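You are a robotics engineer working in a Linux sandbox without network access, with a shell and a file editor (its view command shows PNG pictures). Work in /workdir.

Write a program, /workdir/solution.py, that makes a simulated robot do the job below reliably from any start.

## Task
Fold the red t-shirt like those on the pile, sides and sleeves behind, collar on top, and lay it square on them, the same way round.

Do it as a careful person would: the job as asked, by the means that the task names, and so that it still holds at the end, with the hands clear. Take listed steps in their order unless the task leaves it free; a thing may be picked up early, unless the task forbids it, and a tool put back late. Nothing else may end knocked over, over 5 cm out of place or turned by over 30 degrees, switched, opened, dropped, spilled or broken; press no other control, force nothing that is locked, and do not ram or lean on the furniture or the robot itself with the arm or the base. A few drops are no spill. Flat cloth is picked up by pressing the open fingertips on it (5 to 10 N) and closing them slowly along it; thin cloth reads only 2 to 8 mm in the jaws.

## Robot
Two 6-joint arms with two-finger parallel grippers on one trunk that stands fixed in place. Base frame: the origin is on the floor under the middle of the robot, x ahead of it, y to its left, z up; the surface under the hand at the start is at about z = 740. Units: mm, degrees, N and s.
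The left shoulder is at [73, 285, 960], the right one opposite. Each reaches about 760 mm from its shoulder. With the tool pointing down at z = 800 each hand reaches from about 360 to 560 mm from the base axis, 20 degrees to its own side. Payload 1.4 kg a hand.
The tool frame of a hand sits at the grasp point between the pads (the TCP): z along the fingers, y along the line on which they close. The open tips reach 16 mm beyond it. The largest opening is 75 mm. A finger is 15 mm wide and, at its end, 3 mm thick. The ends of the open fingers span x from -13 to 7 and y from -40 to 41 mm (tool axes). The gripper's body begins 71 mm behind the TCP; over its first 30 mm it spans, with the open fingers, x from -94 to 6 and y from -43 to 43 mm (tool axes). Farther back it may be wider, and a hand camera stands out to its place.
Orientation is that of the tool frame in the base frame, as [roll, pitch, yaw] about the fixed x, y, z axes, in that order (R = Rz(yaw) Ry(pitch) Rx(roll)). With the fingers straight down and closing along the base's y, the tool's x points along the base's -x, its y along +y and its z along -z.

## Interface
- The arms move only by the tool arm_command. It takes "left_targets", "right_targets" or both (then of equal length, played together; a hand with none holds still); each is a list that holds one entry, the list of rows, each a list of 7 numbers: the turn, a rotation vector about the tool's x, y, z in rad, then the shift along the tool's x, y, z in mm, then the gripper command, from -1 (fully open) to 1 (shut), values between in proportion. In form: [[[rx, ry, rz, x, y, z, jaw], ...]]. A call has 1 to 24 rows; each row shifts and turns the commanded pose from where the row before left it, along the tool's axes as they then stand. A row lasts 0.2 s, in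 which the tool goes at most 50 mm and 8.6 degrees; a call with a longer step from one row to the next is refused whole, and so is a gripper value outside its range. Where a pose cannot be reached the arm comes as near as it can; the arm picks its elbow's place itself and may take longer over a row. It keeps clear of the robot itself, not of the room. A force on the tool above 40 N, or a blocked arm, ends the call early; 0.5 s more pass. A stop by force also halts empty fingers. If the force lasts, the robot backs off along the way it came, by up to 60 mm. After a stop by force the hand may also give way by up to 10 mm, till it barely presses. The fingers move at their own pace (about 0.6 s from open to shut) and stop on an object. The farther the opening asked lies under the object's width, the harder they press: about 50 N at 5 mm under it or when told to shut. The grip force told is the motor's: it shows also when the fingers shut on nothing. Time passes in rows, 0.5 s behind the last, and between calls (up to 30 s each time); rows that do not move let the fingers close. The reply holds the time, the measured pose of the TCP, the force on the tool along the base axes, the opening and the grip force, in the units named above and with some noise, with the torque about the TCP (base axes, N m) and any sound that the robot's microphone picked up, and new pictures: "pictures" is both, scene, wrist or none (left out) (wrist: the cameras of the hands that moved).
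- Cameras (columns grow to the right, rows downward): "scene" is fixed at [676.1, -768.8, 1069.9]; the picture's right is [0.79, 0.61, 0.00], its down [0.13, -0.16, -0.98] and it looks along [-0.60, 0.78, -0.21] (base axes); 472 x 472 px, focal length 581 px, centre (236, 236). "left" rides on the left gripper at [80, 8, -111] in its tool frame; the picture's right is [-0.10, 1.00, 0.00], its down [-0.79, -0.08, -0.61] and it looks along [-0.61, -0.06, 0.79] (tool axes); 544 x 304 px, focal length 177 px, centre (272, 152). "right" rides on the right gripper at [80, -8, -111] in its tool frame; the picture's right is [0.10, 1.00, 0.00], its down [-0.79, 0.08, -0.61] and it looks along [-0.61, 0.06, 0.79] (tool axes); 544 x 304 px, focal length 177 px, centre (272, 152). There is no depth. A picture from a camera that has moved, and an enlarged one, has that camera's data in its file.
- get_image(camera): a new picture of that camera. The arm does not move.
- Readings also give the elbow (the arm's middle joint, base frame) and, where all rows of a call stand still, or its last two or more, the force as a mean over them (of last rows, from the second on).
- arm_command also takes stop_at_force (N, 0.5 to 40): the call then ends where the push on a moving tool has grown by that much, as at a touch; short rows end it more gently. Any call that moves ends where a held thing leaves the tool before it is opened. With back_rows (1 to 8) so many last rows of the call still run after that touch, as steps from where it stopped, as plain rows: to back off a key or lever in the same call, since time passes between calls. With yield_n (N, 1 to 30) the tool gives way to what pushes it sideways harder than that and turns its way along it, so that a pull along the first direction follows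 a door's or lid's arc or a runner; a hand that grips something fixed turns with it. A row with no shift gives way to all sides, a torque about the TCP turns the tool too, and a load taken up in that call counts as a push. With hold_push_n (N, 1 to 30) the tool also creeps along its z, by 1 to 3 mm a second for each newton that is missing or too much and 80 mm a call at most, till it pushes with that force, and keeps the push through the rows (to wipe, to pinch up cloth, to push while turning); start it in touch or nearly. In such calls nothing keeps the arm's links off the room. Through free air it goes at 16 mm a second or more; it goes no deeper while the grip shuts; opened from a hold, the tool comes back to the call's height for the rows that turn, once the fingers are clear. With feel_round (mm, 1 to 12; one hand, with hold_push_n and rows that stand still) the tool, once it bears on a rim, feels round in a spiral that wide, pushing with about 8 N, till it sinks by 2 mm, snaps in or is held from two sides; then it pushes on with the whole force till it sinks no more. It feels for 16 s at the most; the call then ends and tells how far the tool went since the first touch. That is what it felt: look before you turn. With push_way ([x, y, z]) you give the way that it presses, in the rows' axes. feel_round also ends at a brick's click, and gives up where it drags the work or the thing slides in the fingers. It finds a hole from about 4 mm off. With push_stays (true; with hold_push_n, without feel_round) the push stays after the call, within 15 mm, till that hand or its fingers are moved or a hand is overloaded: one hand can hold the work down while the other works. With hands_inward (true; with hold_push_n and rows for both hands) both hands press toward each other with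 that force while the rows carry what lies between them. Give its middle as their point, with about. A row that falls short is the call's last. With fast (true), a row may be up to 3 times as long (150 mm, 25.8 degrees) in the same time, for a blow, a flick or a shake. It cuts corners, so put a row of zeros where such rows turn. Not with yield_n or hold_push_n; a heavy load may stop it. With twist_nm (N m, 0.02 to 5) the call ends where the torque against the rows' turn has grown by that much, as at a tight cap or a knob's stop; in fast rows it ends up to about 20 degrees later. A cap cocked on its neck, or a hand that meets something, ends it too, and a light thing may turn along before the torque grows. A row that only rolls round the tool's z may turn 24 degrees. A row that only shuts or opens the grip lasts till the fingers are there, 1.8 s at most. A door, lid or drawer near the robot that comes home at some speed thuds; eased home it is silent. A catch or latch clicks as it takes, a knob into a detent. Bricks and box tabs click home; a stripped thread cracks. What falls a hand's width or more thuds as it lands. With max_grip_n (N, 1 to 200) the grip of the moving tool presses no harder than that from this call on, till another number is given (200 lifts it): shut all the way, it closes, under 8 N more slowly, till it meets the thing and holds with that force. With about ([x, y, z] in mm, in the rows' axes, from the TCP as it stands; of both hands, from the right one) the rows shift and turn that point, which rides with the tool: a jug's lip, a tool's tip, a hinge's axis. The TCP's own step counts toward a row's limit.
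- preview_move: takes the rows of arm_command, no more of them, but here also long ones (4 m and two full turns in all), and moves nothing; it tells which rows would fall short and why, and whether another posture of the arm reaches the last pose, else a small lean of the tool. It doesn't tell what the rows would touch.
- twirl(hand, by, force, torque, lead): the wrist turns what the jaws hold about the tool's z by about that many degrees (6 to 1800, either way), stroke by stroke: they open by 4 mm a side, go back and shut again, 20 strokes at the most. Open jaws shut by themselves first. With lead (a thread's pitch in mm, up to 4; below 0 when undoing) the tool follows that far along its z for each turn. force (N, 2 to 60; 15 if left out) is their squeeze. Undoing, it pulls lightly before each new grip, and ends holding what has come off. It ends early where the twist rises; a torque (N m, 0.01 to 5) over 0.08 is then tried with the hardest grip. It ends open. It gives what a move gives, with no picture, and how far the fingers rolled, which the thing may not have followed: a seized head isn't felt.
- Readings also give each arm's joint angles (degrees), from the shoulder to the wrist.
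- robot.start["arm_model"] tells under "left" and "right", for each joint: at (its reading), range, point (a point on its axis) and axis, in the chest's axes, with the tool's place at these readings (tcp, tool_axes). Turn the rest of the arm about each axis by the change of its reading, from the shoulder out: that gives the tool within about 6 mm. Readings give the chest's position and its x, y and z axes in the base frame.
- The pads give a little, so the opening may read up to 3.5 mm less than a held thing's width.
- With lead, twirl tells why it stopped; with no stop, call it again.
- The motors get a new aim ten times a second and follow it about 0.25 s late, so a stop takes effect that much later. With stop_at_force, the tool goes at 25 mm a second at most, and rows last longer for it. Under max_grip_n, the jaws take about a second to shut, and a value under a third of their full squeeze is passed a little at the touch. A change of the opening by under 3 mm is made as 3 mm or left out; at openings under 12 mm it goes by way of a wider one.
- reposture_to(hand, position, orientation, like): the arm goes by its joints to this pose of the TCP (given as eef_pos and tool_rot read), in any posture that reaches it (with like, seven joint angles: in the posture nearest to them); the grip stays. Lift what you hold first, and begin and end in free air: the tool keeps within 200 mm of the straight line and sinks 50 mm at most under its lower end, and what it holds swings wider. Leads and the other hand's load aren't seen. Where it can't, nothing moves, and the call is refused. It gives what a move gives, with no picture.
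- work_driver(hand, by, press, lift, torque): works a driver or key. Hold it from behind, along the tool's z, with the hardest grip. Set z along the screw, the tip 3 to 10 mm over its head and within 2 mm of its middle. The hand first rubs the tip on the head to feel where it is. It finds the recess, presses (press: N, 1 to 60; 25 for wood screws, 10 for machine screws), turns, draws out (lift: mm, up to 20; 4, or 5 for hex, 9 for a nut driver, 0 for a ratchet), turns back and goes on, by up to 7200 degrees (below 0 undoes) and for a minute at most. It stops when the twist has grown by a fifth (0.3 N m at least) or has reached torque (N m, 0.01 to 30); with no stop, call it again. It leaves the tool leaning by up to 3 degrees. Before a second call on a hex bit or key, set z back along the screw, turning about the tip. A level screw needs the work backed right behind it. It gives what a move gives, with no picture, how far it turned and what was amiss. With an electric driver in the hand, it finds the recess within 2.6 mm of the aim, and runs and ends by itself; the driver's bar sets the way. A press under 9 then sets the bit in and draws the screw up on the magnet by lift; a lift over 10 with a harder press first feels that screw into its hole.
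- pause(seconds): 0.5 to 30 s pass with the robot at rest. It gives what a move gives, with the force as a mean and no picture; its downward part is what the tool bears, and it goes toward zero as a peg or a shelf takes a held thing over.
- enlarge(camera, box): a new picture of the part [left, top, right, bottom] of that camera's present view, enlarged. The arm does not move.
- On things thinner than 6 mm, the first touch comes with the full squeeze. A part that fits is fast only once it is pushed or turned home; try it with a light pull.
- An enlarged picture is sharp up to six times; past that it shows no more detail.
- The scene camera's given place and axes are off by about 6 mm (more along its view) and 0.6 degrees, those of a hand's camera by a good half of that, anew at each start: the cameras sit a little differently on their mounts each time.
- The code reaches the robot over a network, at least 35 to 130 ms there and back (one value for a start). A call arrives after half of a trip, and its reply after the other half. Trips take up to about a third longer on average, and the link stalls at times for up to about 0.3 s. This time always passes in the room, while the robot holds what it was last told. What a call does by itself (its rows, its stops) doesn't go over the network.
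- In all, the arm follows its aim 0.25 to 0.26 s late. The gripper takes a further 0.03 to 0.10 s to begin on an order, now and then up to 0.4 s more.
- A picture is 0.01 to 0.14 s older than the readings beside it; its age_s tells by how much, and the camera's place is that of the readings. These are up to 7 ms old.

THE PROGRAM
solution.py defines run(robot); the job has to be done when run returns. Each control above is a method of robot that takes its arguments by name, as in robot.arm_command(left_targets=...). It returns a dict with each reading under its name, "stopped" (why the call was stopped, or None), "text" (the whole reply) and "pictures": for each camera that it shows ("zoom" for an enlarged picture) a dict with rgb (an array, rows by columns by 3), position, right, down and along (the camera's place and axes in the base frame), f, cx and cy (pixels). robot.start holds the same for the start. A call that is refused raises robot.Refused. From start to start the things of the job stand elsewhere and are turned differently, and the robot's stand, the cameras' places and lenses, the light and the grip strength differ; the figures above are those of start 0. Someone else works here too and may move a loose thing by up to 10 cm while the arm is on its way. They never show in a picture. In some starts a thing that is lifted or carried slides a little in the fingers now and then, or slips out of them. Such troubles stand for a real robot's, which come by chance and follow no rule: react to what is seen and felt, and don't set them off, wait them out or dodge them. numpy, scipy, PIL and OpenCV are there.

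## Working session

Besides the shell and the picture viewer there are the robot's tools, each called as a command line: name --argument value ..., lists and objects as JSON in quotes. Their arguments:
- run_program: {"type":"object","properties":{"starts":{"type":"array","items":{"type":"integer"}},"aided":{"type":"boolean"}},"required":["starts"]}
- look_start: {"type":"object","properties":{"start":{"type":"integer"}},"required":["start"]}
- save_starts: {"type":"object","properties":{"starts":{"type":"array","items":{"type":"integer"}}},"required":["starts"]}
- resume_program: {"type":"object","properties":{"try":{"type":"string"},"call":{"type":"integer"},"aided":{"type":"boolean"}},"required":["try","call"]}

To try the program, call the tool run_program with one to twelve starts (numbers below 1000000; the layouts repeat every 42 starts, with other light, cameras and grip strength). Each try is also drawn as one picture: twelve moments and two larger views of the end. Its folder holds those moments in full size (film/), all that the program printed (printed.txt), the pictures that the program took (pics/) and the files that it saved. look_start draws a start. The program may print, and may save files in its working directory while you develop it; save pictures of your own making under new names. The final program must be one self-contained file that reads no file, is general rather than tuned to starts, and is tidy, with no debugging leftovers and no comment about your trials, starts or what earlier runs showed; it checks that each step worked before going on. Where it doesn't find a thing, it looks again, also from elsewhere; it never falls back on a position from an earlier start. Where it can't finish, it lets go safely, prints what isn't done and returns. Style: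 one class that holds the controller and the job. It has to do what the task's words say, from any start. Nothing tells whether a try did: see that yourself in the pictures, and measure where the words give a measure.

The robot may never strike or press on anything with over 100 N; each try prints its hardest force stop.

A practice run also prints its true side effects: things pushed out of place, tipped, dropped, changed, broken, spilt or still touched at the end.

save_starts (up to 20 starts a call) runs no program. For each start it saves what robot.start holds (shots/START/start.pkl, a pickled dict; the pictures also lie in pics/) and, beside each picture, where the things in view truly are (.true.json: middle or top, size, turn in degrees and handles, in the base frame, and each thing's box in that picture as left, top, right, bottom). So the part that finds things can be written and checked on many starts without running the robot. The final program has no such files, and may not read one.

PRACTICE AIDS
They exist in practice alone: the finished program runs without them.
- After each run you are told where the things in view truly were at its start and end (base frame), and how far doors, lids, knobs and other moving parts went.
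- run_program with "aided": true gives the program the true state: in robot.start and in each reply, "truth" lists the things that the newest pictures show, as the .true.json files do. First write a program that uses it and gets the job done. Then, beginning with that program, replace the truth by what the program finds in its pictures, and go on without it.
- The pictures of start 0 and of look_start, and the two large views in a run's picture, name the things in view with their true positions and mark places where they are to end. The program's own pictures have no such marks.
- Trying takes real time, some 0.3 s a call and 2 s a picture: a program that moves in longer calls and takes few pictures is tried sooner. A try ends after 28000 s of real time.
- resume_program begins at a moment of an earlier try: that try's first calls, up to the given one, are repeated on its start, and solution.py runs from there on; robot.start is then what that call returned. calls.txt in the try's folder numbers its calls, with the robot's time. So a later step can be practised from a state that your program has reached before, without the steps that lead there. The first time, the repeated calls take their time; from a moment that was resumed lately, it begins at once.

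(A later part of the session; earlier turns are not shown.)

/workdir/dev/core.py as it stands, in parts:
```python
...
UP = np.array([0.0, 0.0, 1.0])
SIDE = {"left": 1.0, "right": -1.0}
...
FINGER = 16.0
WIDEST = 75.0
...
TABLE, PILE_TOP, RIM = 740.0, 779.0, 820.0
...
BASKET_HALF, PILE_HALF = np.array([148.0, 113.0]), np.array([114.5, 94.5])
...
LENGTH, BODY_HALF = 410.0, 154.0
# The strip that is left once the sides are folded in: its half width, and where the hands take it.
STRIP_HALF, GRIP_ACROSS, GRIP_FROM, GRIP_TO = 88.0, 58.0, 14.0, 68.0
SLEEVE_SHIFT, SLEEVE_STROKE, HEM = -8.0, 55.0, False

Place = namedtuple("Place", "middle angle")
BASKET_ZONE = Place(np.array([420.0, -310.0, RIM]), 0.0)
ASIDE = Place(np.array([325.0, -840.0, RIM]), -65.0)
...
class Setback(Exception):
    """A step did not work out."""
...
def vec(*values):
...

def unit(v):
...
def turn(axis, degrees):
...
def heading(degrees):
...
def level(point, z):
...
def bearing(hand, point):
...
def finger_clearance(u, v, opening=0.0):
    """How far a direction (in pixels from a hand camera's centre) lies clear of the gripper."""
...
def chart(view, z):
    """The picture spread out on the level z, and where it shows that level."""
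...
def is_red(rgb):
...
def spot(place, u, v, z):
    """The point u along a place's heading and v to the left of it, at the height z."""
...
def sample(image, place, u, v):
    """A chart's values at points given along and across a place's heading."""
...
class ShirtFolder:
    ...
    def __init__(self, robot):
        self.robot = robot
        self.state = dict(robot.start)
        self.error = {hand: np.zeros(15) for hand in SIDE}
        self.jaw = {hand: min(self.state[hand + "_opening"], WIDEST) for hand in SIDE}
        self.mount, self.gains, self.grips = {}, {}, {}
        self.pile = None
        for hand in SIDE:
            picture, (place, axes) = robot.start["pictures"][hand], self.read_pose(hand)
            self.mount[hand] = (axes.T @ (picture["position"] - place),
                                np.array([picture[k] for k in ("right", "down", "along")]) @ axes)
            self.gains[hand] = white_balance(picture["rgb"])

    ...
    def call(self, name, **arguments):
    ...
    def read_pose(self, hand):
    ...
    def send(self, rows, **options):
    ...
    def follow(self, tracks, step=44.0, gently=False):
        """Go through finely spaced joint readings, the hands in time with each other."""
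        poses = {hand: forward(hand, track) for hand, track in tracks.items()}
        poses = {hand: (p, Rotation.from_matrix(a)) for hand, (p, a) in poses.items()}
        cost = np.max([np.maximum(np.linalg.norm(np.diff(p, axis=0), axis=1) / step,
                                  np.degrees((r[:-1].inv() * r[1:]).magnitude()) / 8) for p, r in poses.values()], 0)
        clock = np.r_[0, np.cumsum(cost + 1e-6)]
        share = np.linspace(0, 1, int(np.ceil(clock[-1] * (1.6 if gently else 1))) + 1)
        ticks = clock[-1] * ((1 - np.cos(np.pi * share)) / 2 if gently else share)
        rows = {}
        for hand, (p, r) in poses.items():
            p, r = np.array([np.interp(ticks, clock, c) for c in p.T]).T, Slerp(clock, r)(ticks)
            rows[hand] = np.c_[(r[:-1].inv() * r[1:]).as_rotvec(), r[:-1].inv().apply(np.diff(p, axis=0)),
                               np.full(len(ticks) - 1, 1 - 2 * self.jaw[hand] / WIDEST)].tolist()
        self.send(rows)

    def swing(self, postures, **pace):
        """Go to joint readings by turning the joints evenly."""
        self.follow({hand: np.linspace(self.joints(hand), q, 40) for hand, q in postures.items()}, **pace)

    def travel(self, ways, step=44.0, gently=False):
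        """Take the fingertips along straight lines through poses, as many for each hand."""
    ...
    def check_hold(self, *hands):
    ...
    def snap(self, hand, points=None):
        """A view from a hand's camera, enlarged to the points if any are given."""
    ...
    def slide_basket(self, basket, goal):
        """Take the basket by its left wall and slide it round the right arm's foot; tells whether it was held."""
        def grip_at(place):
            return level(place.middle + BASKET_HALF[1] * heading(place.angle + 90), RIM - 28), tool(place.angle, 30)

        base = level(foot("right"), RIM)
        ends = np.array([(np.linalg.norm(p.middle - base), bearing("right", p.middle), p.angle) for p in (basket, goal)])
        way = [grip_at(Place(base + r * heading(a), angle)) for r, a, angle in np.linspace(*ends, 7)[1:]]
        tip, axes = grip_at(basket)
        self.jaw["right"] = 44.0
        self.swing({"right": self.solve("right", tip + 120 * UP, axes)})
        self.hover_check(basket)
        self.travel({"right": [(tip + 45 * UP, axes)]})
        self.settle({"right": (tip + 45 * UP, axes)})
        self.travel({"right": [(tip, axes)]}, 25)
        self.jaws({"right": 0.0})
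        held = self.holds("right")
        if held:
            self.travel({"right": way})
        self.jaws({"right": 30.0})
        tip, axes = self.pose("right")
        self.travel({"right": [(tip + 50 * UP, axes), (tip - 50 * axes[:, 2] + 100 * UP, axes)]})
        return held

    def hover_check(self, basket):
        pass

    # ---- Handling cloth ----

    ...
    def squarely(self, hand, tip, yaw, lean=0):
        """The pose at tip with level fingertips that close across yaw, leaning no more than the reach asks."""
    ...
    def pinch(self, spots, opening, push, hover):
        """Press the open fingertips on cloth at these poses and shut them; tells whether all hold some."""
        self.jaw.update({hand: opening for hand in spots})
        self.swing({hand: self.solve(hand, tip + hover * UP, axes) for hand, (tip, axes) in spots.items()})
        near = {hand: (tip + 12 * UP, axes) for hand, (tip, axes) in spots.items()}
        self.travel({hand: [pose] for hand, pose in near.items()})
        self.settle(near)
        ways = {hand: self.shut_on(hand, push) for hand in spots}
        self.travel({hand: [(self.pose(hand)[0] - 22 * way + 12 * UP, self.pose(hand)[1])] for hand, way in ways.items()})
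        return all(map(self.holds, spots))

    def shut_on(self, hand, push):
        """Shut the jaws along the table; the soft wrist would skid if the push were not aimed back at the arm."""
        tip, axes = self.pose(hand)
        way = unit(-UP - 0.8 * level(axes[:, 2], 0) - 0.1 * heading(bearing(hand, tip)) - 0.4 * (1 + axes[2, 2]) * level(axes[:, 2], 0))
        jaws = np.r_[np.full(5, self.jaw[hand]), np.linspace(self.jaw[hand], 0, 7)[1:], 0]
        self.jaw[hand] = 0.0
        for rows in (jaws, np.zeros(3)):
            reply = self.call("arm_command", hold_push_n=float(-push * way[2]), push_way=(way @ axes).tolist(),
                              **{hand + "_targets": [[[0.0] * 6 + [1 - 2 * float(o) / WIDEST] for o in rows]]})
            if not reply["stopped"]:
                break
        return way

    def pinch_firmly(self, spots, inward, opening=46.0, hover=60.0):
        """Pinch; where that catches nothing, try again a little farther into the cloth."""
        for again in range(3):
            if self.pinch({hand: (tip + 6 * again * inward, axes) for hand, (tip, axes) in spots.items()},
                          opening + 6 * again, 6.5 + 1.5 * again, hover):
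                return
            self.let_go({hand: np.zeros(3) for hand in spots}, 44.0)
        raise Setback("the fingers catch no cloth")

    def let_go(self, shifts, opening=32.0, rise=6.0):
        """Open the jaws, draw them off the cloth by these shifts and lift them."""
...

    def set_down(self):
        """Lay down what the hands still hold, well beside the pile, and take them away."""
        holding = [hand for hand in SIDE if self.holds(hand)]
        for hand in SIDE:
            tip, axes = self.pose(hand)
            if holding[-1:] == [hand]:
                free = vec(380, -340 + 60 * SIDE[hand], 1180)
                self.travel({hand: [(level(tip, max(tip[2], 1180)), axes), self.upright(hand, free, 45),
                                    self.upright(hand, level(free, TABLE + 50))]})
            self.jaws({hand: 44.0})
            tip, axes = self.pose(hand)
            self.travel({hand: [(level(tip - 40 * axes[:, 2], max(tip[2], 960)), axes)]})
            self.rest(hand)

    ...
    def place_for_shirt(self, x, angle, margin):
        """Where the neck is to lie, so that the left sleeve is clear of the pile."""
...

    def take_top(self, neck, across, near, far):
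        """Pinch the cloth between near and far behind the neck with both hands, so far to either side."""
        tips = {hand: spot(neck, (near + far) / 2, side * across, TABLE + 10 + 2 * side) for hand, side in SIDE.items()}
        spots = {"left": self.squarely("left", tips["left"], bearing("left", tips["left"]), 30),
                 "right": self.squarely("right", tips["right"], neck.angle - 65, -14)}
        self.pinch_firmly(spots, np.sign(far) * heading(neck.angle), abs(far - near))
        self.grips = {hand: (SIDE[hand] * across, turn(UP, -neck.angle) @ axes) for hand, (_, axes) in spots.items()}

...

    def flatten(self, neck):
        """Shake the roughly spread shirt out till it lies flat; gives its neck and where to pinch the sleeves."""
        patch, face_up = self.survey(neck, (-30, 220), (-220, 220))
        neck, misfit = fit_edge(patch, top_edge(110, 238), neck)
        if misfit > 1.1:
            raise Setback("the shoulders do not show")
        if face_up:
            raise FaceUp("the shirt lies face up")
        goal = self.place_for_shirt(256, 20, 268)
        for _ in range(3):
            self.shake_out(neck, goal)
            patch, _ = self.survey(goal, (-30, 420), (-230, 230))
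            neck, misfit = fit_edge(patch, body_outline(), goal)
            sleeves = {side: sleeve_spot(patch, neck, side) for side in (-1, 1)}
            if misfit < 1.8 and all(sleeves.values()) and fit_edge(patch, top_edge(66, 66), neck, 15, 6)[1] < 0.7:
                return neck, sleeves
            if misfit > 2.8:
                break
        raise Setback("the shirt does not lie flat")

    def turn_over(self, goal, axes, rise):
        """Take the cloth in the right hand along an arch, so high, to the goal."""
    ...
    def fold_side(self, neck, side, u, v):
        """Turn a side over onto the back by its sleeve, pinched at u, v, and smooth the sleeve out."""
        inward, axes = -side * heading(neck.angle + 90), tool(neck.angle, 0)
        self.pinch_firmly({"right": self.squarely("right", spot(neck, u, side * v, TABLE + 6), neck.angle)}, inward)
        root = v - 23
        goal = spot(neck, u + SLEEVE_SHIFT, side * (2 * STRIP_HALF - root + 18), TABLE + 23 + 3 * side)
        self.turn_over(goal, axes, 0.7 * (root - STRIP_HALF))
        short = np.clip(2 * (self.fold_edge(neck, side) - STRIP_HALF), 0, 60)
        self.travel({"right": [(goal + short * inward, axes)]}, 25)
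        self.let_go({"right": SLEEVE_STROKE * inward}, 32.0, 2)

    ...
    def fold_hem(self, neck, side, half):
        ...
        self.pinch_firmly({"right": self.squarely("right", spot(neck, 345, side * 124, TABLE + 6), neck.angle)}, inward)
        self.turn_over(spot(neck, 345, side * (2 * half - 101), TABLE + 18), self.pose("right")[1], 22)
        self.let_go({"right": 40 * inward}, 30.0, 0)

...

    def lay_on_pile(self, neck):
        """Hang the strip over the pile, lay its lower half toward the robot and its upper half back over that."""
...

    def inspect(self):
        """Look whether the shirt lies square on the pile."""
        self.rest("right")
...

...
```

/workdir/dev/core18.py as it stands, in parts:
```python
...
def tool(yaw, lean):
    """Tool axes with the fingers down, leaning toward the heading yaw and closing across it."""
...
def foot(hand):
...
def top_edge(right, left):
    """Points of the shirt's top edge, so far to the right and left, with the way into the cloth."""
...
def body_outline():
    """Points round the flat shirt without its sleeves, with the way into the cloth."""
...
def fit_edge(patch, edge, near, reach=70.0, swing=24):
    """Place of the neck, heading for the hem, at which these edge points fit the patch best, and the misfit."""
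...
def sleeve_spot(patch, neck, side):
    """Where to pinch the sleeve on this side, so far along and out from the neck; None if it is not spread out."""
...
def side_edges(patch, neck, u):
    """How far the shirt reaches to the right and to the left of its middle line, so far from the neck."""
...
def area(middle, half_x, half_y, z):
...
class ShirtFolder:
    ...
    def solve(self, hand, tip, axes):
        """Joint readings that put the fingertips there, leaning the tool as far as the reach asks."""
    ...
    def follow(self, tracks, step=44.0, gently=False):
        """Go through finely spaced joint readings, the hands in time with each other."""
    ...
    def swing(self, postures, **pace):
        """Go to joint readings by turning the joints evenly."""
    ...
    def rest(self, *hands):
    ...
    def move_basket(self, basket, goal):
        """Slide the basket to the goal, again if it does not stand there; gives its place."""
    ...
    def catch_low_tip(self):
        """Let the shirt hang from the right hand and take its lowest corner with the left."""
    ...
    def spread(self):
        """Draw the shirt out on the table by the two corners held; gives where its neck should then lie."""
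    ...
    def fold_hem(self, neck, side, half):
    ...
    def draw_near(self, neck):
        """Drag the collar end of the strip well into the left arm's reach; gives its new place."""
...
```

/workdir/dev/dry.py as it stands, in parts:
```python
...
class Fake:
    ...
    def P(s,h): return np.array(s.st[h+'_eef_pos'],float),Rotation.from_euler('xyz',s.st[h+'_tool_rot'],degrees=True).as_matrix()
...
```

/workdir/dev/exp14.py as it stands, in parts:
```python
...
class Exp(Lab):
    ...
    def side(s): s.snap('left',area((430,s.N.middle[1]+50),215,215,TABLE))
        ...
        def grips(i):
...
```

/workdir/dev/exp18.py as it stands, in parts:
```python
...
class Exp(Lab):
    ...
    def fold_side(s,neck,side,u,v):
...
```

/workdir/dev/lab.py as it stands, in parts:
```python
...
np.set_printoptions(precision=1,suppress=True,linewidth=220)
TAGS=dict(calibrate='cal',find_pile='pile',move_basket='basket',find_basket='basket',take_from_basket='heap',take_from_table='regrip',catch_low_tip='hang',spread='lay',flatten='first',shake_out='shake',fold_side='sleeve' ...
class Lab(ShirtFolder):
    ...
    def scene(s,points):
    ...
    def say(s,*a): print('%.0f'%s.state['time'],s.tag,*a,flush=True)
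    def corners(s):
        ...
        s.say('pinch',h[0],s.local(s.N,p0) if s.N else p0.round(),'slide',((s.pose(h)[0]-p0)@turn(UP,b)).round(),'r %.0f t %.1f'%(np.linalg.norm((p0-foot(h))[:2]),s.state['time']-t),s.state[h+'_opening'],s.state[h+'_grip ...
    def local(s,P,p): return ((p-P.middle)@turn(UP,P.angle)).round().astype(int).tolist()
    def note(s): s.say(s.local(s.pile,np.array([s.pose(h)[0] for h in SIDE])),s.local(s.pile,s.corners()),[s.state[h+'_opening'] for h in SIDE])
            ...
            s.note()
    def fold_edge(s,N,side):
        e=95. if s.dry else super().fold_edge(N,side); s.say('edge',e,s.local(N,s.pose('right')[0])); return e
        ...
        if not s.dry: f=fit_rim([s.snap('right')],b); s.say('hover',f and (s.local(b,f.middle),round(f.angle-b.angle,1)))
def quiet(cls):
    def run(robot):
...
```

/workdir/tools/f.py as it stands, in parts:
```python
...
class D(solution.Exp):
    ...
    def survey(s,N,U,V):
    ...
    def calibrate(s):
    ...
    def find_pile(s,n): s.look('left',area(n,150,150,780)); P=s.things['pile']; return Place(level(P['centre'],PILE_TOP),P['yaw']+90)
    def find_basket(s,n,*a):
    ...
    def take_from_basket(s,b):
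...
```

```bash
cd /workdir; cp dev/lab.py dev/lab18.py; cat dev/fake.py tools/f.py; python3 - <<'E'
import re
s=open('dev/core.py').read()
def rep(a,b,n=1):
    global s
    assert s.count(a)>=1,a
    s=s.replace(a,b) if n==0 else s.replace(a,b,n)
rep('''STRIP_HALF, GRIP_ACROSS, GRIP_FROM, GRIP_TO = 88.0, 58.0, 14.0, 68.0
SLEEVE_SHIFT, SLEEVE_STROKE, HEM = -8.0, 55.0, False
''','''STRIP_HALF, GRIP_ACROSS, GRIP_FROM, GRIP_TO = 97.0, 68.0, 8.0, 60.0
HEM = 0
''')
rep('u + SLEEVE_SHIFT,','u - 8,'); rep('SLEEVE_STROKE * inward','55 * inward')
rep('''        self.hover_check(basket)
''',''); rep('''    def hover_check(self, basket):
        pass

''','')
rep('''        self.send(rows)

''','''        self.send(rows)
        for hand, (p, _) in poses.items():
            if np.linalg.norm(self.read_pose(hand)[0] - p[-1]) > 35:
                raise Setback(f"the {hand} hand falls short of its aim")

''')
rep('''        self.pile = None
''','''        self.pile, self.skew = None, 0.0
''')
a=s.index('    def shut_on('); b=s.index('    def pinch_firmly(')
s=s[:a]+'''    def press(self, hand, push, openings, shift=np.zeros(3)):
        """Go through these openings with the fingertips pressed on the table; gives the way of the push.

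        The soft wrist would skid if the push were not aimed back at the arm.
        """
        tip, axes = self.pose(hand)
        way = unit(-UP - (1.2 + 0.4 * axes[2, 2]) * level(axes[:, 2], 0) - 0.1 * heading(bearing(hand, tip)))
        steps = np.diff(openings, prepend=openings[0])[:, None] / np.ptp(openings) * (shift @ axes)
        rows = np.c_[0 * steps, steps, 1 - 2 * openings / WIDEST].tolist()
        self.jaw[hand] = openings[-1]
        for rows in (rows, [[0.0] * 6 + rows[-1][6:]] * 3):
            if not self.call("arm_command", hold_push_n=float(-push * way[2]), push_way=(way @ axes).tolist(),
                             **{hand + "_targets": [rows]})["stopped"]:
                break
        return way

'''+s[b:]
rep('''        ways = {hand: self.shut_on(hand, push) for hand in spots}
''','''        ways = {hand: self.press(hand, push, np.interp(range(12), [4, 10], [opening, 0])) for hand in spots}
''')
a=s.index('    def take_top('); b=s.index('    def flatten(')
s=s[:a]+'''    def take_top(self, neck, across, near, far, stretch):
        """Pinch the cloth between near and far behind the neck with both hands, so far to either side."""
        tips = {hand: spot(neck, (near + far) / 2, side * across, TABLE + 10 + 2 * side) for hand, side in SIDE.items()}
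        spots = {"left": self.squarely("left", tips["left"], bearing("left", tips["left"]), 30),
                 "right": self.squarely("right", tips["right"], neck.angle - 65, -14)}
        self.pinch_firmly(spots, heading(neck.angle), far - near)
        self.grips = {hand: (across + stretch, turn(UP, -neck.angle) @ axes) for hand, (_, axes) in spots.items()}
        self.skew = 0.0

    def carry(self, *stations, **pace):
        """Take the held top edge through stations: a place, how far along it, a height and the cloth's slant.

        The left hand gives way along the cloth by the skew, and the right one draws it up as much.
        """
        def pose(hand, place, u, z, slant=0.0):
            (v, axes), (ahead, down) = self.grips[hand], SIDE[hand] * self.skew * heading(90 - slant)[:2]
            return spot(place, u + ahead, SIDE[hand] * v, z - down), turn(UP, place.angle) @ axes

        self.travel({hand: [pose(hand, *station) for station in stations] for hand in SIDE}, **pace)
        self.check_hold(*SIDE)

    def shake_out(self, neck, goal):
        """Lift the shirt by its shoulders and lay it flat, face down, with the neck at the goal."""
        self.take_top(neck, 132.0, 37.0, 83.0, 4.0)
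        self.carry((neck, 105, TABLE + 130), (goal, 200, TABLE + 400), step=36)
        self.carry((goal, 414, TABLE + 372), gently=True)
        self.carry((goal, 408, TABLE + 322), (goal, 215, TABLE + 172), (goal, 67, TABLE + 70), step=33)
        self.carry((goal, 77, TABLE + 20), (goal, 68, TABLE + 14), step=18)
        self.smooth_pleats(goal)

    def smooth_pleats(self, goal):
        for hand in SIDE:
            self.press(hand, 4.0, np.interp(range(11), [3, 9], [0, 60]), -22 * heading(goal.angle))
        self.lift(*SIDE)

'''+s[b:]
rep('''    def set_down(self):''','''    def lift(self, *hands):
        self.travel({hand: [(self.pose(hand)[0] + 75 * UP, self.pose(hand)[1])] for hand in hands}, 25)

    def set_down(self):''')
rep('self.place_for_shirt(256, 20, 268)','self.place_for_shirt(264, 20, 268)')
rep('''        self.turn_over(spot(neck, 345, side * (2 * half - 101), TABLE + 18), self.pose("right")[1], 22)
        self.let_go({"right": 40 * inward}, 30.0, 0)''','''        self.turn_over(spot(neck, 345, side * (2 * half - 101), TABLE + 18), self.pose("right")[1], 22)
        self.let_go({"right": 58 * inward}, 30.0, -2)''')
a=s.index('    def lay_on_pile('); b=s.index('    def inspect(')
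s=s[:a]+'''    def hem_offset(self, z):
        """How far to the left of the pile's middle line the hem hangs, beyond the pile and so high."""
        view = self.snap("right")
        rgb, seen = chart(view, z)
        u, v = np.arange(PILE_HALF[0] + 16, 300), np.arange(-170.0, 171)
        red = sample(is_red(rgb) & seen, self.pile, u[:, None], v) > 0.5
        wide = np.flatnonzero(red.sum(1) > 30)
        if len(wide) < 40:
            raise Setback("the hem of the hanging strip is not to be seen")
        rows, eye = wide[15:35], (view.eye - self.pile.middle) @ turn(UP, self.pile.angle)
        middle = np.median([(v[row][0] + v[row][-1]) / 2 for row in red[rows]])
        return eye[1] + (middle - eye[1]) * (u[wide[10]] - eye[0]) / (u[rows].mean() - eye[0])

    def hang_straight(self):
        """Hold the strip beyond the pile and tilt its top edge till the hem hangs right under it."""
        z = self.pile.middle[2] + 25
        for _ in range(4):
            self.carry((self.pile, 185, z + DROP), gently=True)
            self.call("pause", seconds=1.0)
            offset = self.hem_offset(z)
            if abs(offset) < 6:
                return
            self.skew = np.clip(self.skew + offset * GRIP_ACROSS / DROP, -16, 16)

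    def lay_lower_half(self, touch=90):
        pile, top = self.pile, self.pile.middle[2] + DROP
        self.carry((pile, touch + 10, top + 18), gently=True)
        self.carry((pile, touch - 12, top - 4), (pile, touch - 70, top - 24, 4), (pile, touch - 130, top - 62, 8),
                   (pile, touch - 190, top - 115, 12), (pile, -148, top - 160, 16), step=28)

    def lay_upper_half(self, end=42, stroke=90, rise=0):
        pile, top = self.pile, self.pile.middle[2]
        self.carry((pile, -140, top + 168), (pile, -55, top + 140, -25), (pile, end - 27, top + 85, -60),
                   (pile, end + 4, top + 48, -80), (pile, end, top + 30, -90), step=28)
        self.let_go({hand: stroke * heading(pile.angle) for hand in SIDE}, 30.0, rise)

    def lift_strip(self, neck):
        self.take_top(neck, GRIP_ACROSS, GRIP_FROM, GRIP_TO, 1.0)
        self.carry((neck, 85, TABLE + 130), (neck._replace(angle=neck.angle - 6), 150, TABLE + DROP + 80), step=36)

    def lay_on_pile(self, neck):
        """Hang the strip over the pile, lay its lower half toward the robot and its upper half back over that."""
        self.lift_strip(neck)
        self.hang_straight()
        self.lay_lower_half()
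        self.lay_upper_half()

'''+s[b:]
rep('HEM = 0\n','DROP = LENGTH + 7 - GRIP_TO\nHEM = 0\n')
open('dev/core.py','w').write(s)
E
```

```text
"""kinematic stand-in, to check that a program's moves are reachable and rows legal"""
import sys,os; sys.path.insert(0,'/workdir/dev')
from base import *
import json
class Fake:
    class Refused(Exception): pass
    def __init__(s,n):
        s.start=pickle.load(open(f'/workdir/shots/{n%42}/start.pkl','rb')); T={}
        for c in ['left','right']:
            for t in json.load(open(f'/workdir/shots/{n%42}/pics/000_{c}.true.json'))['things']: T[(t['name'],tuple(t['centre']))]=t
        s.start['truth']=list(T.values()); s.st=dict(s.start); s.hook=None; s.verbose=True
    def arm_command(s,left_targets=None,right_targets=None,**kw):
        k=3 if kw.get('fast') else 1; n=0
        for h,t in (('left',left_targets),('right',right_targets)):
            if t is None: continue
            assert len(t[0])<=24; n=len(t[0])
            p=np.array(s.st[h+'_eef_pos'],float); R=Rot.from_euler('xyz',s.st[h+'_tool_rot'],degrees=True).as_matrix(); worst=99
            for r in t[0]:
                r=np.array(r); assert np.linalg.norm(r[3:6])<=50*k and np.degrees(np.linalg.norm(r[:3]))<=8.6*k and abs(r[6])<=1,r
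                p=p+R@r[3:6]; R=R@Rot.from_rotvec(r[:3]).as_matrix(); worst=min(worst,margin(h,p,R))
            if worst<1: print('FAKE margin',h,worst,p,ik(h,p,R))
            s.st[h+'_eef_pos']=p.round(1).tolist(); s.st[h+'_tool_rot']=Rot.from_matrix(R).as_euler('xyz',degrees=True).round(2).tolist()
            s.st[h+'_opening']=max(4,(1-r[6])*37.5); q=ik(h,p,R)
            if q is not None: s.st[h+'_joint angles']=np.insert(q,2,0).tolist()
        s.st['time']+=0.2*n+0.6
        if s.hook: s.hook(s)
        return dict(s.st,stopped=None)
    def get_image(s,camera): return dict(s.st,stopped=None)
    def enlarge(s,camera,box): return dict(s.st,stopped=None,pictures={'zoom':s.start['pictures'][camera]})
    def pause(s,seconds): s.st['time']+=seconds; return dict(s.st,stopped=None)
import sys; sys.path.insert(0,'/workdir/dev')
from dry import *
FAIL=os.environ.get('FAIL','')
class D(solution.Exp):
    fails=0
    def snap(s,h,points=None): return None
    def survey(s,N,U,V):
        s.jaw={h:0. for h in SIDE}; s.swing({"left": s.solve("left", vec(380, 70, 1000), tool(-70, 25))}); s.look('right',region(N,U,V,TABLE))
        h=[(0,0),(-3,25),(-13,51),(33,132),(92,238),(185,198),(169,162),(418,152)] if s.tag in('first','flat','regrip') else [(0,0),(-3,25),(-13,51),(8,88),(410,95)]
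        pts=h+[(u,-v) for u,v in h[::-1]]
        if s.tag=='regrip': pts=[(0,0),(-13,51),(92,238),(185,198),(420,110),(110,-200),(33,-132),(-13,-51)]; N=Place(vec(297,-400,740),35)
        return filled(np.int32([spot(N,u,v,0)[:2]-CHART_ORIGIN for u,v in pts]),CHART_SIZE[::-1]),False
    def check_hold(s,*h):
        if s.tag==FAIL and s.fails<2: s.fails+=1; raise Setback('test')
    def calibrate(s):
        s.jaw={h:0. for h in SIDE}; s.rest(*SIDE); return np.array(s.things['pile']['centre'])-[52,0,0]
    def find_pile(s,n): s.look('left',area(n,150,150,780)); P=s.things['pile']; return Place(level(P['centre'],PILE_TOP),P['yaw']+90)
    def find_basket(s,n,*a):
        s.look('right',area(n.middle,150,130,790)); B=s.things['basket']; return Place(level(B['centre'],RIM),(B['yaw']+90)%180-90) if n is BASKET_ZONE else n
    def take_from_basket(s,b):
        old=core.chart; rgb=np.zeros(CHART_SIZE[::-1]+(3,),np.uint8); cv2.fillPoly(rgb,[np.int32([spot(b,u,v,0)[:2]-CHART_ORIGIN for u,v in((-89,-53),(60,-60),(60,60),(-40,60))])],(200,50,50))
        core.chart=lambda *a:(rgb,None); r=super().take_from_basket(b); core.chart=old; return r
    def inspect(s): s.rest('right'); s.look("left", area(s.pile.middle, 160, 150, PILE_TOP + 10)); s.rest('left')
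    def sight_low_tip(s,b=None):
        p,R=s.pose('left'); e=p+R@vec(80,0,-127); s.things['shirt']['own_corners'][0]=[410,-170,950]; return e,unit(vec(410,-170,950)-e)
import traceback
for n in map(int,sys.argv[1:]):
    os.makedirs(f'/tmp/fk/start{n}',exist_ok=True); os.chdir(f'/tmp/fk/start{n}'); f=Fake(n); j=f.job=D(f); print('=====',n,j.things['pile']['centre'],j.things['pile']['yaw']+90,end=' ')
    try: j.job()
    except Exception: print('Error',j.tag,traceback.format_exc()[-350:].replace('\n',' '))
    print('===== t',round(f.st['time']))
```

```bash
cd /workdir; python3 - <<'E'
s=open('dev/lab.py').read()
a=s.index('    def shut_on('); b=s.index('    def local(')
s=s[:a]+'''    def press(s,h,push,op,*a):
        p0=s.pose(h)[0]; t=s.state['time']; w=super().press(h,push,op,*a); b=bearing(h,p0)
        s.say('open' if a else 'pinch',h[0],s.local(s.N,p0) if s.N else p0.round(),'slide',((s.pose(h)[0]-p0)@turn(UP,b)).round(),'r %.0f t %.1f'%(np.linalg.norm((p0-foot(h))[:2]),s.state['time']-t),s.state[h+'_opening'],s.state[h+'_grip_force']); return w
'''+s[b:]
a=s.index('    def carry('); b=s.index('    def fold_edge(')
s=s[:a]+'''    def follow(s,*a,**k):
        try: super().follow(*a,**k)
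        except Setback as e: s.say('SHORT',e,s.state.get('text','')[:300]); raise
    def hem_offset(s,z):
        if s.dry: return 20-s.skew*5
        try: o=super().hem_offset(z)
        except Setback as e: s.say(e); o=np.mean(s.local(s.pile,s.corners()[:2]),0)[1]
        s.say('skew %.1f offset %.0f'%(s.skew,o),s.local(s.pile,s.corners()[:2])); return o
'''+s[b:]
a=s.index('    def hover_check('); b=s.index('def quiet(')
s=s[:a]+s[b:]
s=s.replace("lay_on_pile='lift',","lift_strip='lift',hang_straight='straight',lay_lower_half='lower',lay_upper_half='upper',")
open('dev/lab.py','w').write(s)
E
cat > solution.py <<'E'
import sys; sys.path.insert(0,'/workdir/dev')
from lab import *
#      unpinch hem  touch1 touch2 grip      end stroke rise
PLAN={157:(1,0,70,90,(68,8,60),42,90,0),158:(1,78,110,90,(68,8,60),42,90,0),159:(2,0,90,75,(68,8,60),42,90,-6),
      160:(1,78,90,75,(70,6,52),50,85,-6),161:(1,0,70,105,(70,6,52),50,85,0),162:(2,72,110,90,(68,8,60),42,90,-6),
      163:(1,0,110,90,(68,8,60),42,105,-6),164:(1,72,70,90,(70,6,52),50,100,0),165:(2,0,90,90,(70,6,52),50,85,-6),
      166:(1,78,90,105,(68,8,60),42,90,-6),167:(2,78,70,75,(68,8,60),42,105,0),168:(1,0,110,75,(68,8,60),42,90,0)}
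class Exp(Lab):
    def job(s):
        s.plan=PLAN[s.no]; s.say(s.plan); s.U,HH,T1,T2,G,end,stroke,rise=s.plan; core.GRIP_ACROSS,core.GRIP_FROM,core.GRIP_TO=map(float,G); D=core.DROP=LENGTH+7-G[2]
        s.pile=s.find_pile(s.calibrate()+vec(50,0,0)); s.rest('left'); home=s.find_basket(BASKET_ZONE); basket=s.move_basket(home,ASIDE)
        s.take_from_basket(basket); s.catch_low_tip(); neck,patch=s.flatten(s.spread())
        for side in (-1,1):
            if HH: s.fold_hem(neck,side,HH)
            s.fold_side(neck,side,*(sleeve_spot(patch,neck,side) or (105,175)))
        neck=s.draw_near(s.find_strip(neck,420)); s.lift_strip(neck); P=s.pile; top=P.middle[2]+D
        for i,t in enumerate((T1,T2)):
            if i: s.carry((P,-95,top-105),(P,-10,top-35),(P,100,top+25))
            s.hang_straight(); s.lay_lower_half(t); s.note()
            if not s.dry: s.snap('right'); s.scene(np.r_[area(P.middle,140,130,760),area(P.middle,140,130,950)])
        s.lay_upper_half(end,stroke,rise); s.inspect(); s.pat(); s.inspect()
    def find_strip(s,near,length):
        patch,_=s.survey(near,(-30,420),(-130,150)); neck,m=core.fit_edge(patch,top_edge(66,66),near); r,l=side_edges(patch,neck,[40,60,80]); mid=(l-r)/2
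        return Place(spot(neck,0,mid.mean(),TABLE),neck.angle)
    def smooth_pleats(s,goal):
        if s.U==1: return super().smooth_pleats(goal)
        s.travel({h:[(level(s.pose(h)[0],TABLE+3+4*SIDE[h]),s.pose(h)[1])] for h in SIDE},10); s.say('down',[(s.pose(h)[0][2].round(),s.state[h+'_contact_force']) for h in SIDE])
        rows={}
        for h in SIDE:
            d=(-22*heading(goal.angle)/6)@s.pose(h)[1]; dn=-6*UP@s.pose(h)[1]; rows[h]=[[0,0,0,*dn,1.]]+[[0,0,0,*d,1-2*o/WIDEST] for o in np.linspace(10,60,6)]; s.jaw[h]=60.
        s.send({h:np.array(r,float).tolist() for h,r in rows.items()}); s.say('opened',[(s.pose(h)[0][2].round(),s.state[h+'_contact_force']) for h in SIDE]); s.lift(*SIDE)
    def flatten(s,neck):
        patch,up=s.survey(neck,(-30,220),(-220,220)); neck,m=core.fit_edge(patch,top_edge(110,238),neck); goal=s.place_for_shirt(264,20,268)
        if m>1.1: raise Setback('shoulders')
        for i in range(2):
            s.shake_out(neck,goal); patch,_=s.survey(goal,(-30,420),(-230,230)); neck,m=core.fit_edge(patch,body_outline(),goal); k=core.fit_edge(patch,top_edge(66,66),neck,15,6)[1]; s.say('collar %.2f'%k)
            if m<1.5 and k<.5 or i: return neck,patch
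            s.U=1
    def pat(s):
        s.tag='pat'; pile=s.pile; s.jaw['right']=70.; z=pile.middle[2]; way=[]
        for u,v in((20,0),(-35,0),(-88,-35),(-88,35)):
            way+=[(spot(pile,u,v,z+h),tool(pile.angle,0)) for h in(70,12,70)]
        s.swing({'right':s.solve('right',way[0][0]+50*UP,way[0][1])}); s.travel({'right':way},30)
run=quiet(Exp)
E
python3 -W ignore tools/f.py $(seq 157 168) | grep -oE "===== .{0,38}|FAKE.*|Error.*|Not done.*|Beginning.*|SHORT.*"
```

```text
===== 157 [354.0, -16.0, 771.0] -5.0 0 cal (
===== t 232
===== 158 [347.0, 2.0, 771.0] 5.0 0 cal (1, 
===== t 251
===== 159 [349.0, -28.0, 771.0] 4.0 0 cal (2
FAKE shake {'right table': -2}
===== t 225
===== 160 [358.0, -9.0, 771.0] -3.0 0 cal (1
===== t 248
===== 161 [364.0, -43.0, 771.0] 7.0 0 cal (1
===== t 237
===== 162 [361.0, 0.0, 771.0] -1.0 0 cal (2,
FAKE shake {'right table': -2}
===== t 251
===== 163 [357.0, -12.0, 771.0] 9.0 0 cal (1
===== t 231
===== 164 [347.0, -21.0, 771.0] 6.0 0 cal (1
===== t 249
===== 165 [347.0, -18.0, 771.0] 4.0 0 cal (2
FAKE shake {'right table': -2}
===== t 237
===== 166 [352.0, 2.0, 771.0] -3.0 0 cal (1,
===== t 256
===== 167 [350.0, 4.0, 771.0] -2.0 0 cal (2,
FAKE shake {'right table': -2}
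===== t 247
===== 168 [362.0, -9.0, 771.0] -4.0 0 cal (1
===== t 234
```

```bash
cd /workdir; cat > /tmp/vis.py <<'E'
import sys; sys.argv=['f']; sys.path[:0]=['/workdir/tools','/workdir/dev']
exec(open('/workdir/tools/f.py').read().split('import traceback')[0])
def show(s,what,pts):
    p,A=s.pose('right'); off,cam=s.mount['right']; eye=p+A@(off-FINGER*UP); d=(pts-eye)@A@cam.T; uv=177*d[:,:2]/d[:,2:]
    print('VIS',what,'eye',s.local(s.pile,eye),uv.round().astype(int).tolist(),finger_clearance(*uv.T).round(),'leans',[round(np.degrees(np.arccos(-s.pose(h)[1][2,2]))) for h in SIDE])
class E(D):
    def hem_offset(s,z): show(s,'hang',np.array([spot(s.pile,u,v,z) for u,v in((165,0),(200,110),(200,-110))])); return 0
    def lay_lower_half(s,t): super().lay_lower_half(t); show(s,'low',np.array([spot(s.pile,u,v,785) for u,v in((130,120),(130,-120),(-40,120),(-40,-120))]))
for n in(157,161,163,168):
    os.makedirs(f'/tmp/fk/start{n}',exist_ok=True); os.chdir(f'/tmp/fk/start{n}'); f=Fake(n); j=f.job=E(f); j.job()
E
python3 -W ignore /tmp/vis.py | grep VIS | uniq | awk 'NR%4<3&&NR%4>0'; cp solution.py dev/exp22.py; cp dev/core.py dev/core22.py
```

```text
VIS hang eye [68, -76, 475] [[-131, -97], [-94, -137], [-129, -37]] [146. 137. 107.] leans [62, 49]
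VIS low eye [-175, -29, 338] [[182, -63], [92, 34], [115, -119], [30, 0]] [133.  36. 145.   7.] leans [30, 14]
VIS hang eye [50, -61, 454] [[-189, -150], [-142, -204], [-176, -70]] [220. 215. 140.] leans [62, 56]
VIS low eye [-175, -31, 346] [[178, -63], [91, 32], [112, -119], [30, -2]] [133.  38. 142.   8.] leans [30, 14]
VIS hang eye [51, -64, 447] [[-185, -141], [-139, -193], [-173, -62]] [211. 206. 132.] leans [57, 56]
VIS low eye [-175, -30, 338] [[183, -63], [92, 34], [115, -119], [31, 0]] [133.  36. 145.   8.] leans [30, 14]
VIS hang eye [65, -78, 471] [[-139, -100], [-101, -140], [-136, -38]] [155. 145. 108.] leans [62, 51]
VIS low eye [-175, -29, 339] [[182, -63], [92, 34], [115, -119], [30, -1]] [133.  36. 145.   7.] leans [30, 14]
```

```bash
cd /workdir; python3 - <<'E'
s=open('dev/core.py').read()
s=s.replace('''        z = self.pile.middle[2] + 25
        for _ in range(4):
            self.carry((self.pile, 185, z + DROP), gently=True)
''','''        z = TABLE + 24
        self.carry((self.pile, 150, TABLE + DROP + 70), gently=True)
        for _ in range(4):
            self.carry((self.pile, 172, z + DROP), gently=True)
''')
s=s.replace('''        self.carry((pile, touch + 10, top + 18), gently=True)
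''','''        self.carry((pile, 165, top + 20), (pile, touch + 10, top + 18), gently=True)
''')
s=s.replace("u, v = np.arange(PILE_HALF[0] + 16, 300)","u, v = np.arange(PILE_HALF[0] + 20, 300)")
open('dev/core.py','w').write(s)
E
sed -i 's/((165,0),(200,110),(200,-110))/((155,0),(190,100),(190,-100))/; s/in(157,161,163,168)/in(157,161,163,168,159,164,166)/' /tmp/vis.py; python3 -W ignore /tmp/vis.py | grep "VIS hang" | awk 'NR%2'
```

```text
VIS hang eye [69, -70, 451] [[-98, -92], [-65, -125], [-97, -42]] [115. 106.  87.] leans [55, 41]
VIS hang eye [49, -59, 434] [[-140, -132], [-102, -173], [-134, -69]] [173. 163. 133.] leans [54, 47]
VIS hang eye [49, -61, 426] [[-138, -125], [-100, -165], [-132, -63]] [168. 158. 128.] leans [50, 48]
VIS hang eye [66, -72, 447] [[-104, -94], [-72, -127], [-103, -43]] [122. 112.  93.] leans [54, 43]
VIS hang eye [57, -62, 438] [[-118, -112], [-82, -149], [-115, -56]] [143. 134. 110.] leans [51, 44]
VIS hang eye [54, -64, 441] [[-126, -118], [-90, -155], [-122, -60]] [153. 144. 118.] leans [51, 45]
VIS hang eye [68, -72, 449] [[-101, -92], [-69, -125], [-100, -41]] [118. 108.  89.] leans [53, 42]
```

```bash
cd /workdir; python3 - <<'E'
s=open('dev/core.py').read()
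a=s.index('    def hang_straight('); b=s.index('    def lay_lower_half(')
s=s[:a]+'''    def hang_straight(self):
        """Hold the strip beyond the pile and tilt its top edge till the hem hangs right under it."""
        z, (v, axes) = TABLE + 24, self.grips["right"]
        self.grips["right"] = v, turn([1, 0, 0], 13) @ axes
        self.carry((self.pile, 150, TABLE + DROP + 70), gently=True)
        for _ in range(4):
            self.carry((self.pile, 172, z + DROP), gently=True)
            self.call("pause", seconds=1.0)
            offset = self.hem_offset(z)
            if abs(offset) < 6:
                break
            self.skew = np.clip(self.skew + offset * GRIP_ACROSS / DROP, -16, 16)
        self.grips["right"] = v, axes

'''+s[b:]
open('dev/core.py','w').write(s)
E
python3 -W ignore /tmp/vis.py | grep -E "VIS hang|FAKE" | awk 'NR%2';python3 -W ignore tools/f.py $(seq 157 168) | grep -oE "FAKE.*|Error.*|Not done.*|Beginning.*|SHORT.*"
```

```text
VIS hang eye [78, -98, 454] [[-95, -63], [-63, -89], [-98, -17]] [96. 84. 74.] leans [55, 47]
VIS hang eye [48, -92, 431] [[-150, -101], [-109, -132], [-151, -43]] [165. 147. 113.] leans [54, 54]
VIS hang eye [50, -94, 424] [[-145, -94], [-104, -125], [-146, -37]] [156. 139. 107.] leans [50, 54]
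VIS hang eye [73, -101, 449] [[-104, -65], [-72, -92], [-108, -17]] [106.  93.  82.] leans [54, 49]
FAKE shake {'right table': -2}
VIS hang eye [60, -94, 438] [[-122, -81], [-86, -110], [-124, -30]] [130. 115. 100.] leans [51, 50]
VIS hang eye [55, -97, 439] [[-133, -87], [-96, -117], [-135, -34]] [143. 127. 104.] leans [51, 52]
VIS hang eye [75, -101, 451] [[-101, -63], [-69, -90], [-105, -16]] [102.  89.  79.] leans [53, 48]
FAKE shake {'right table': -2}
FAKE shake {'right table': -2}
FAKE shake {'right table': -2}
FAKE shake {'right table': -2}
```

```bash
cd /workdir; cp dev/core.py dev/core22.py
```

```text
(no output)
```

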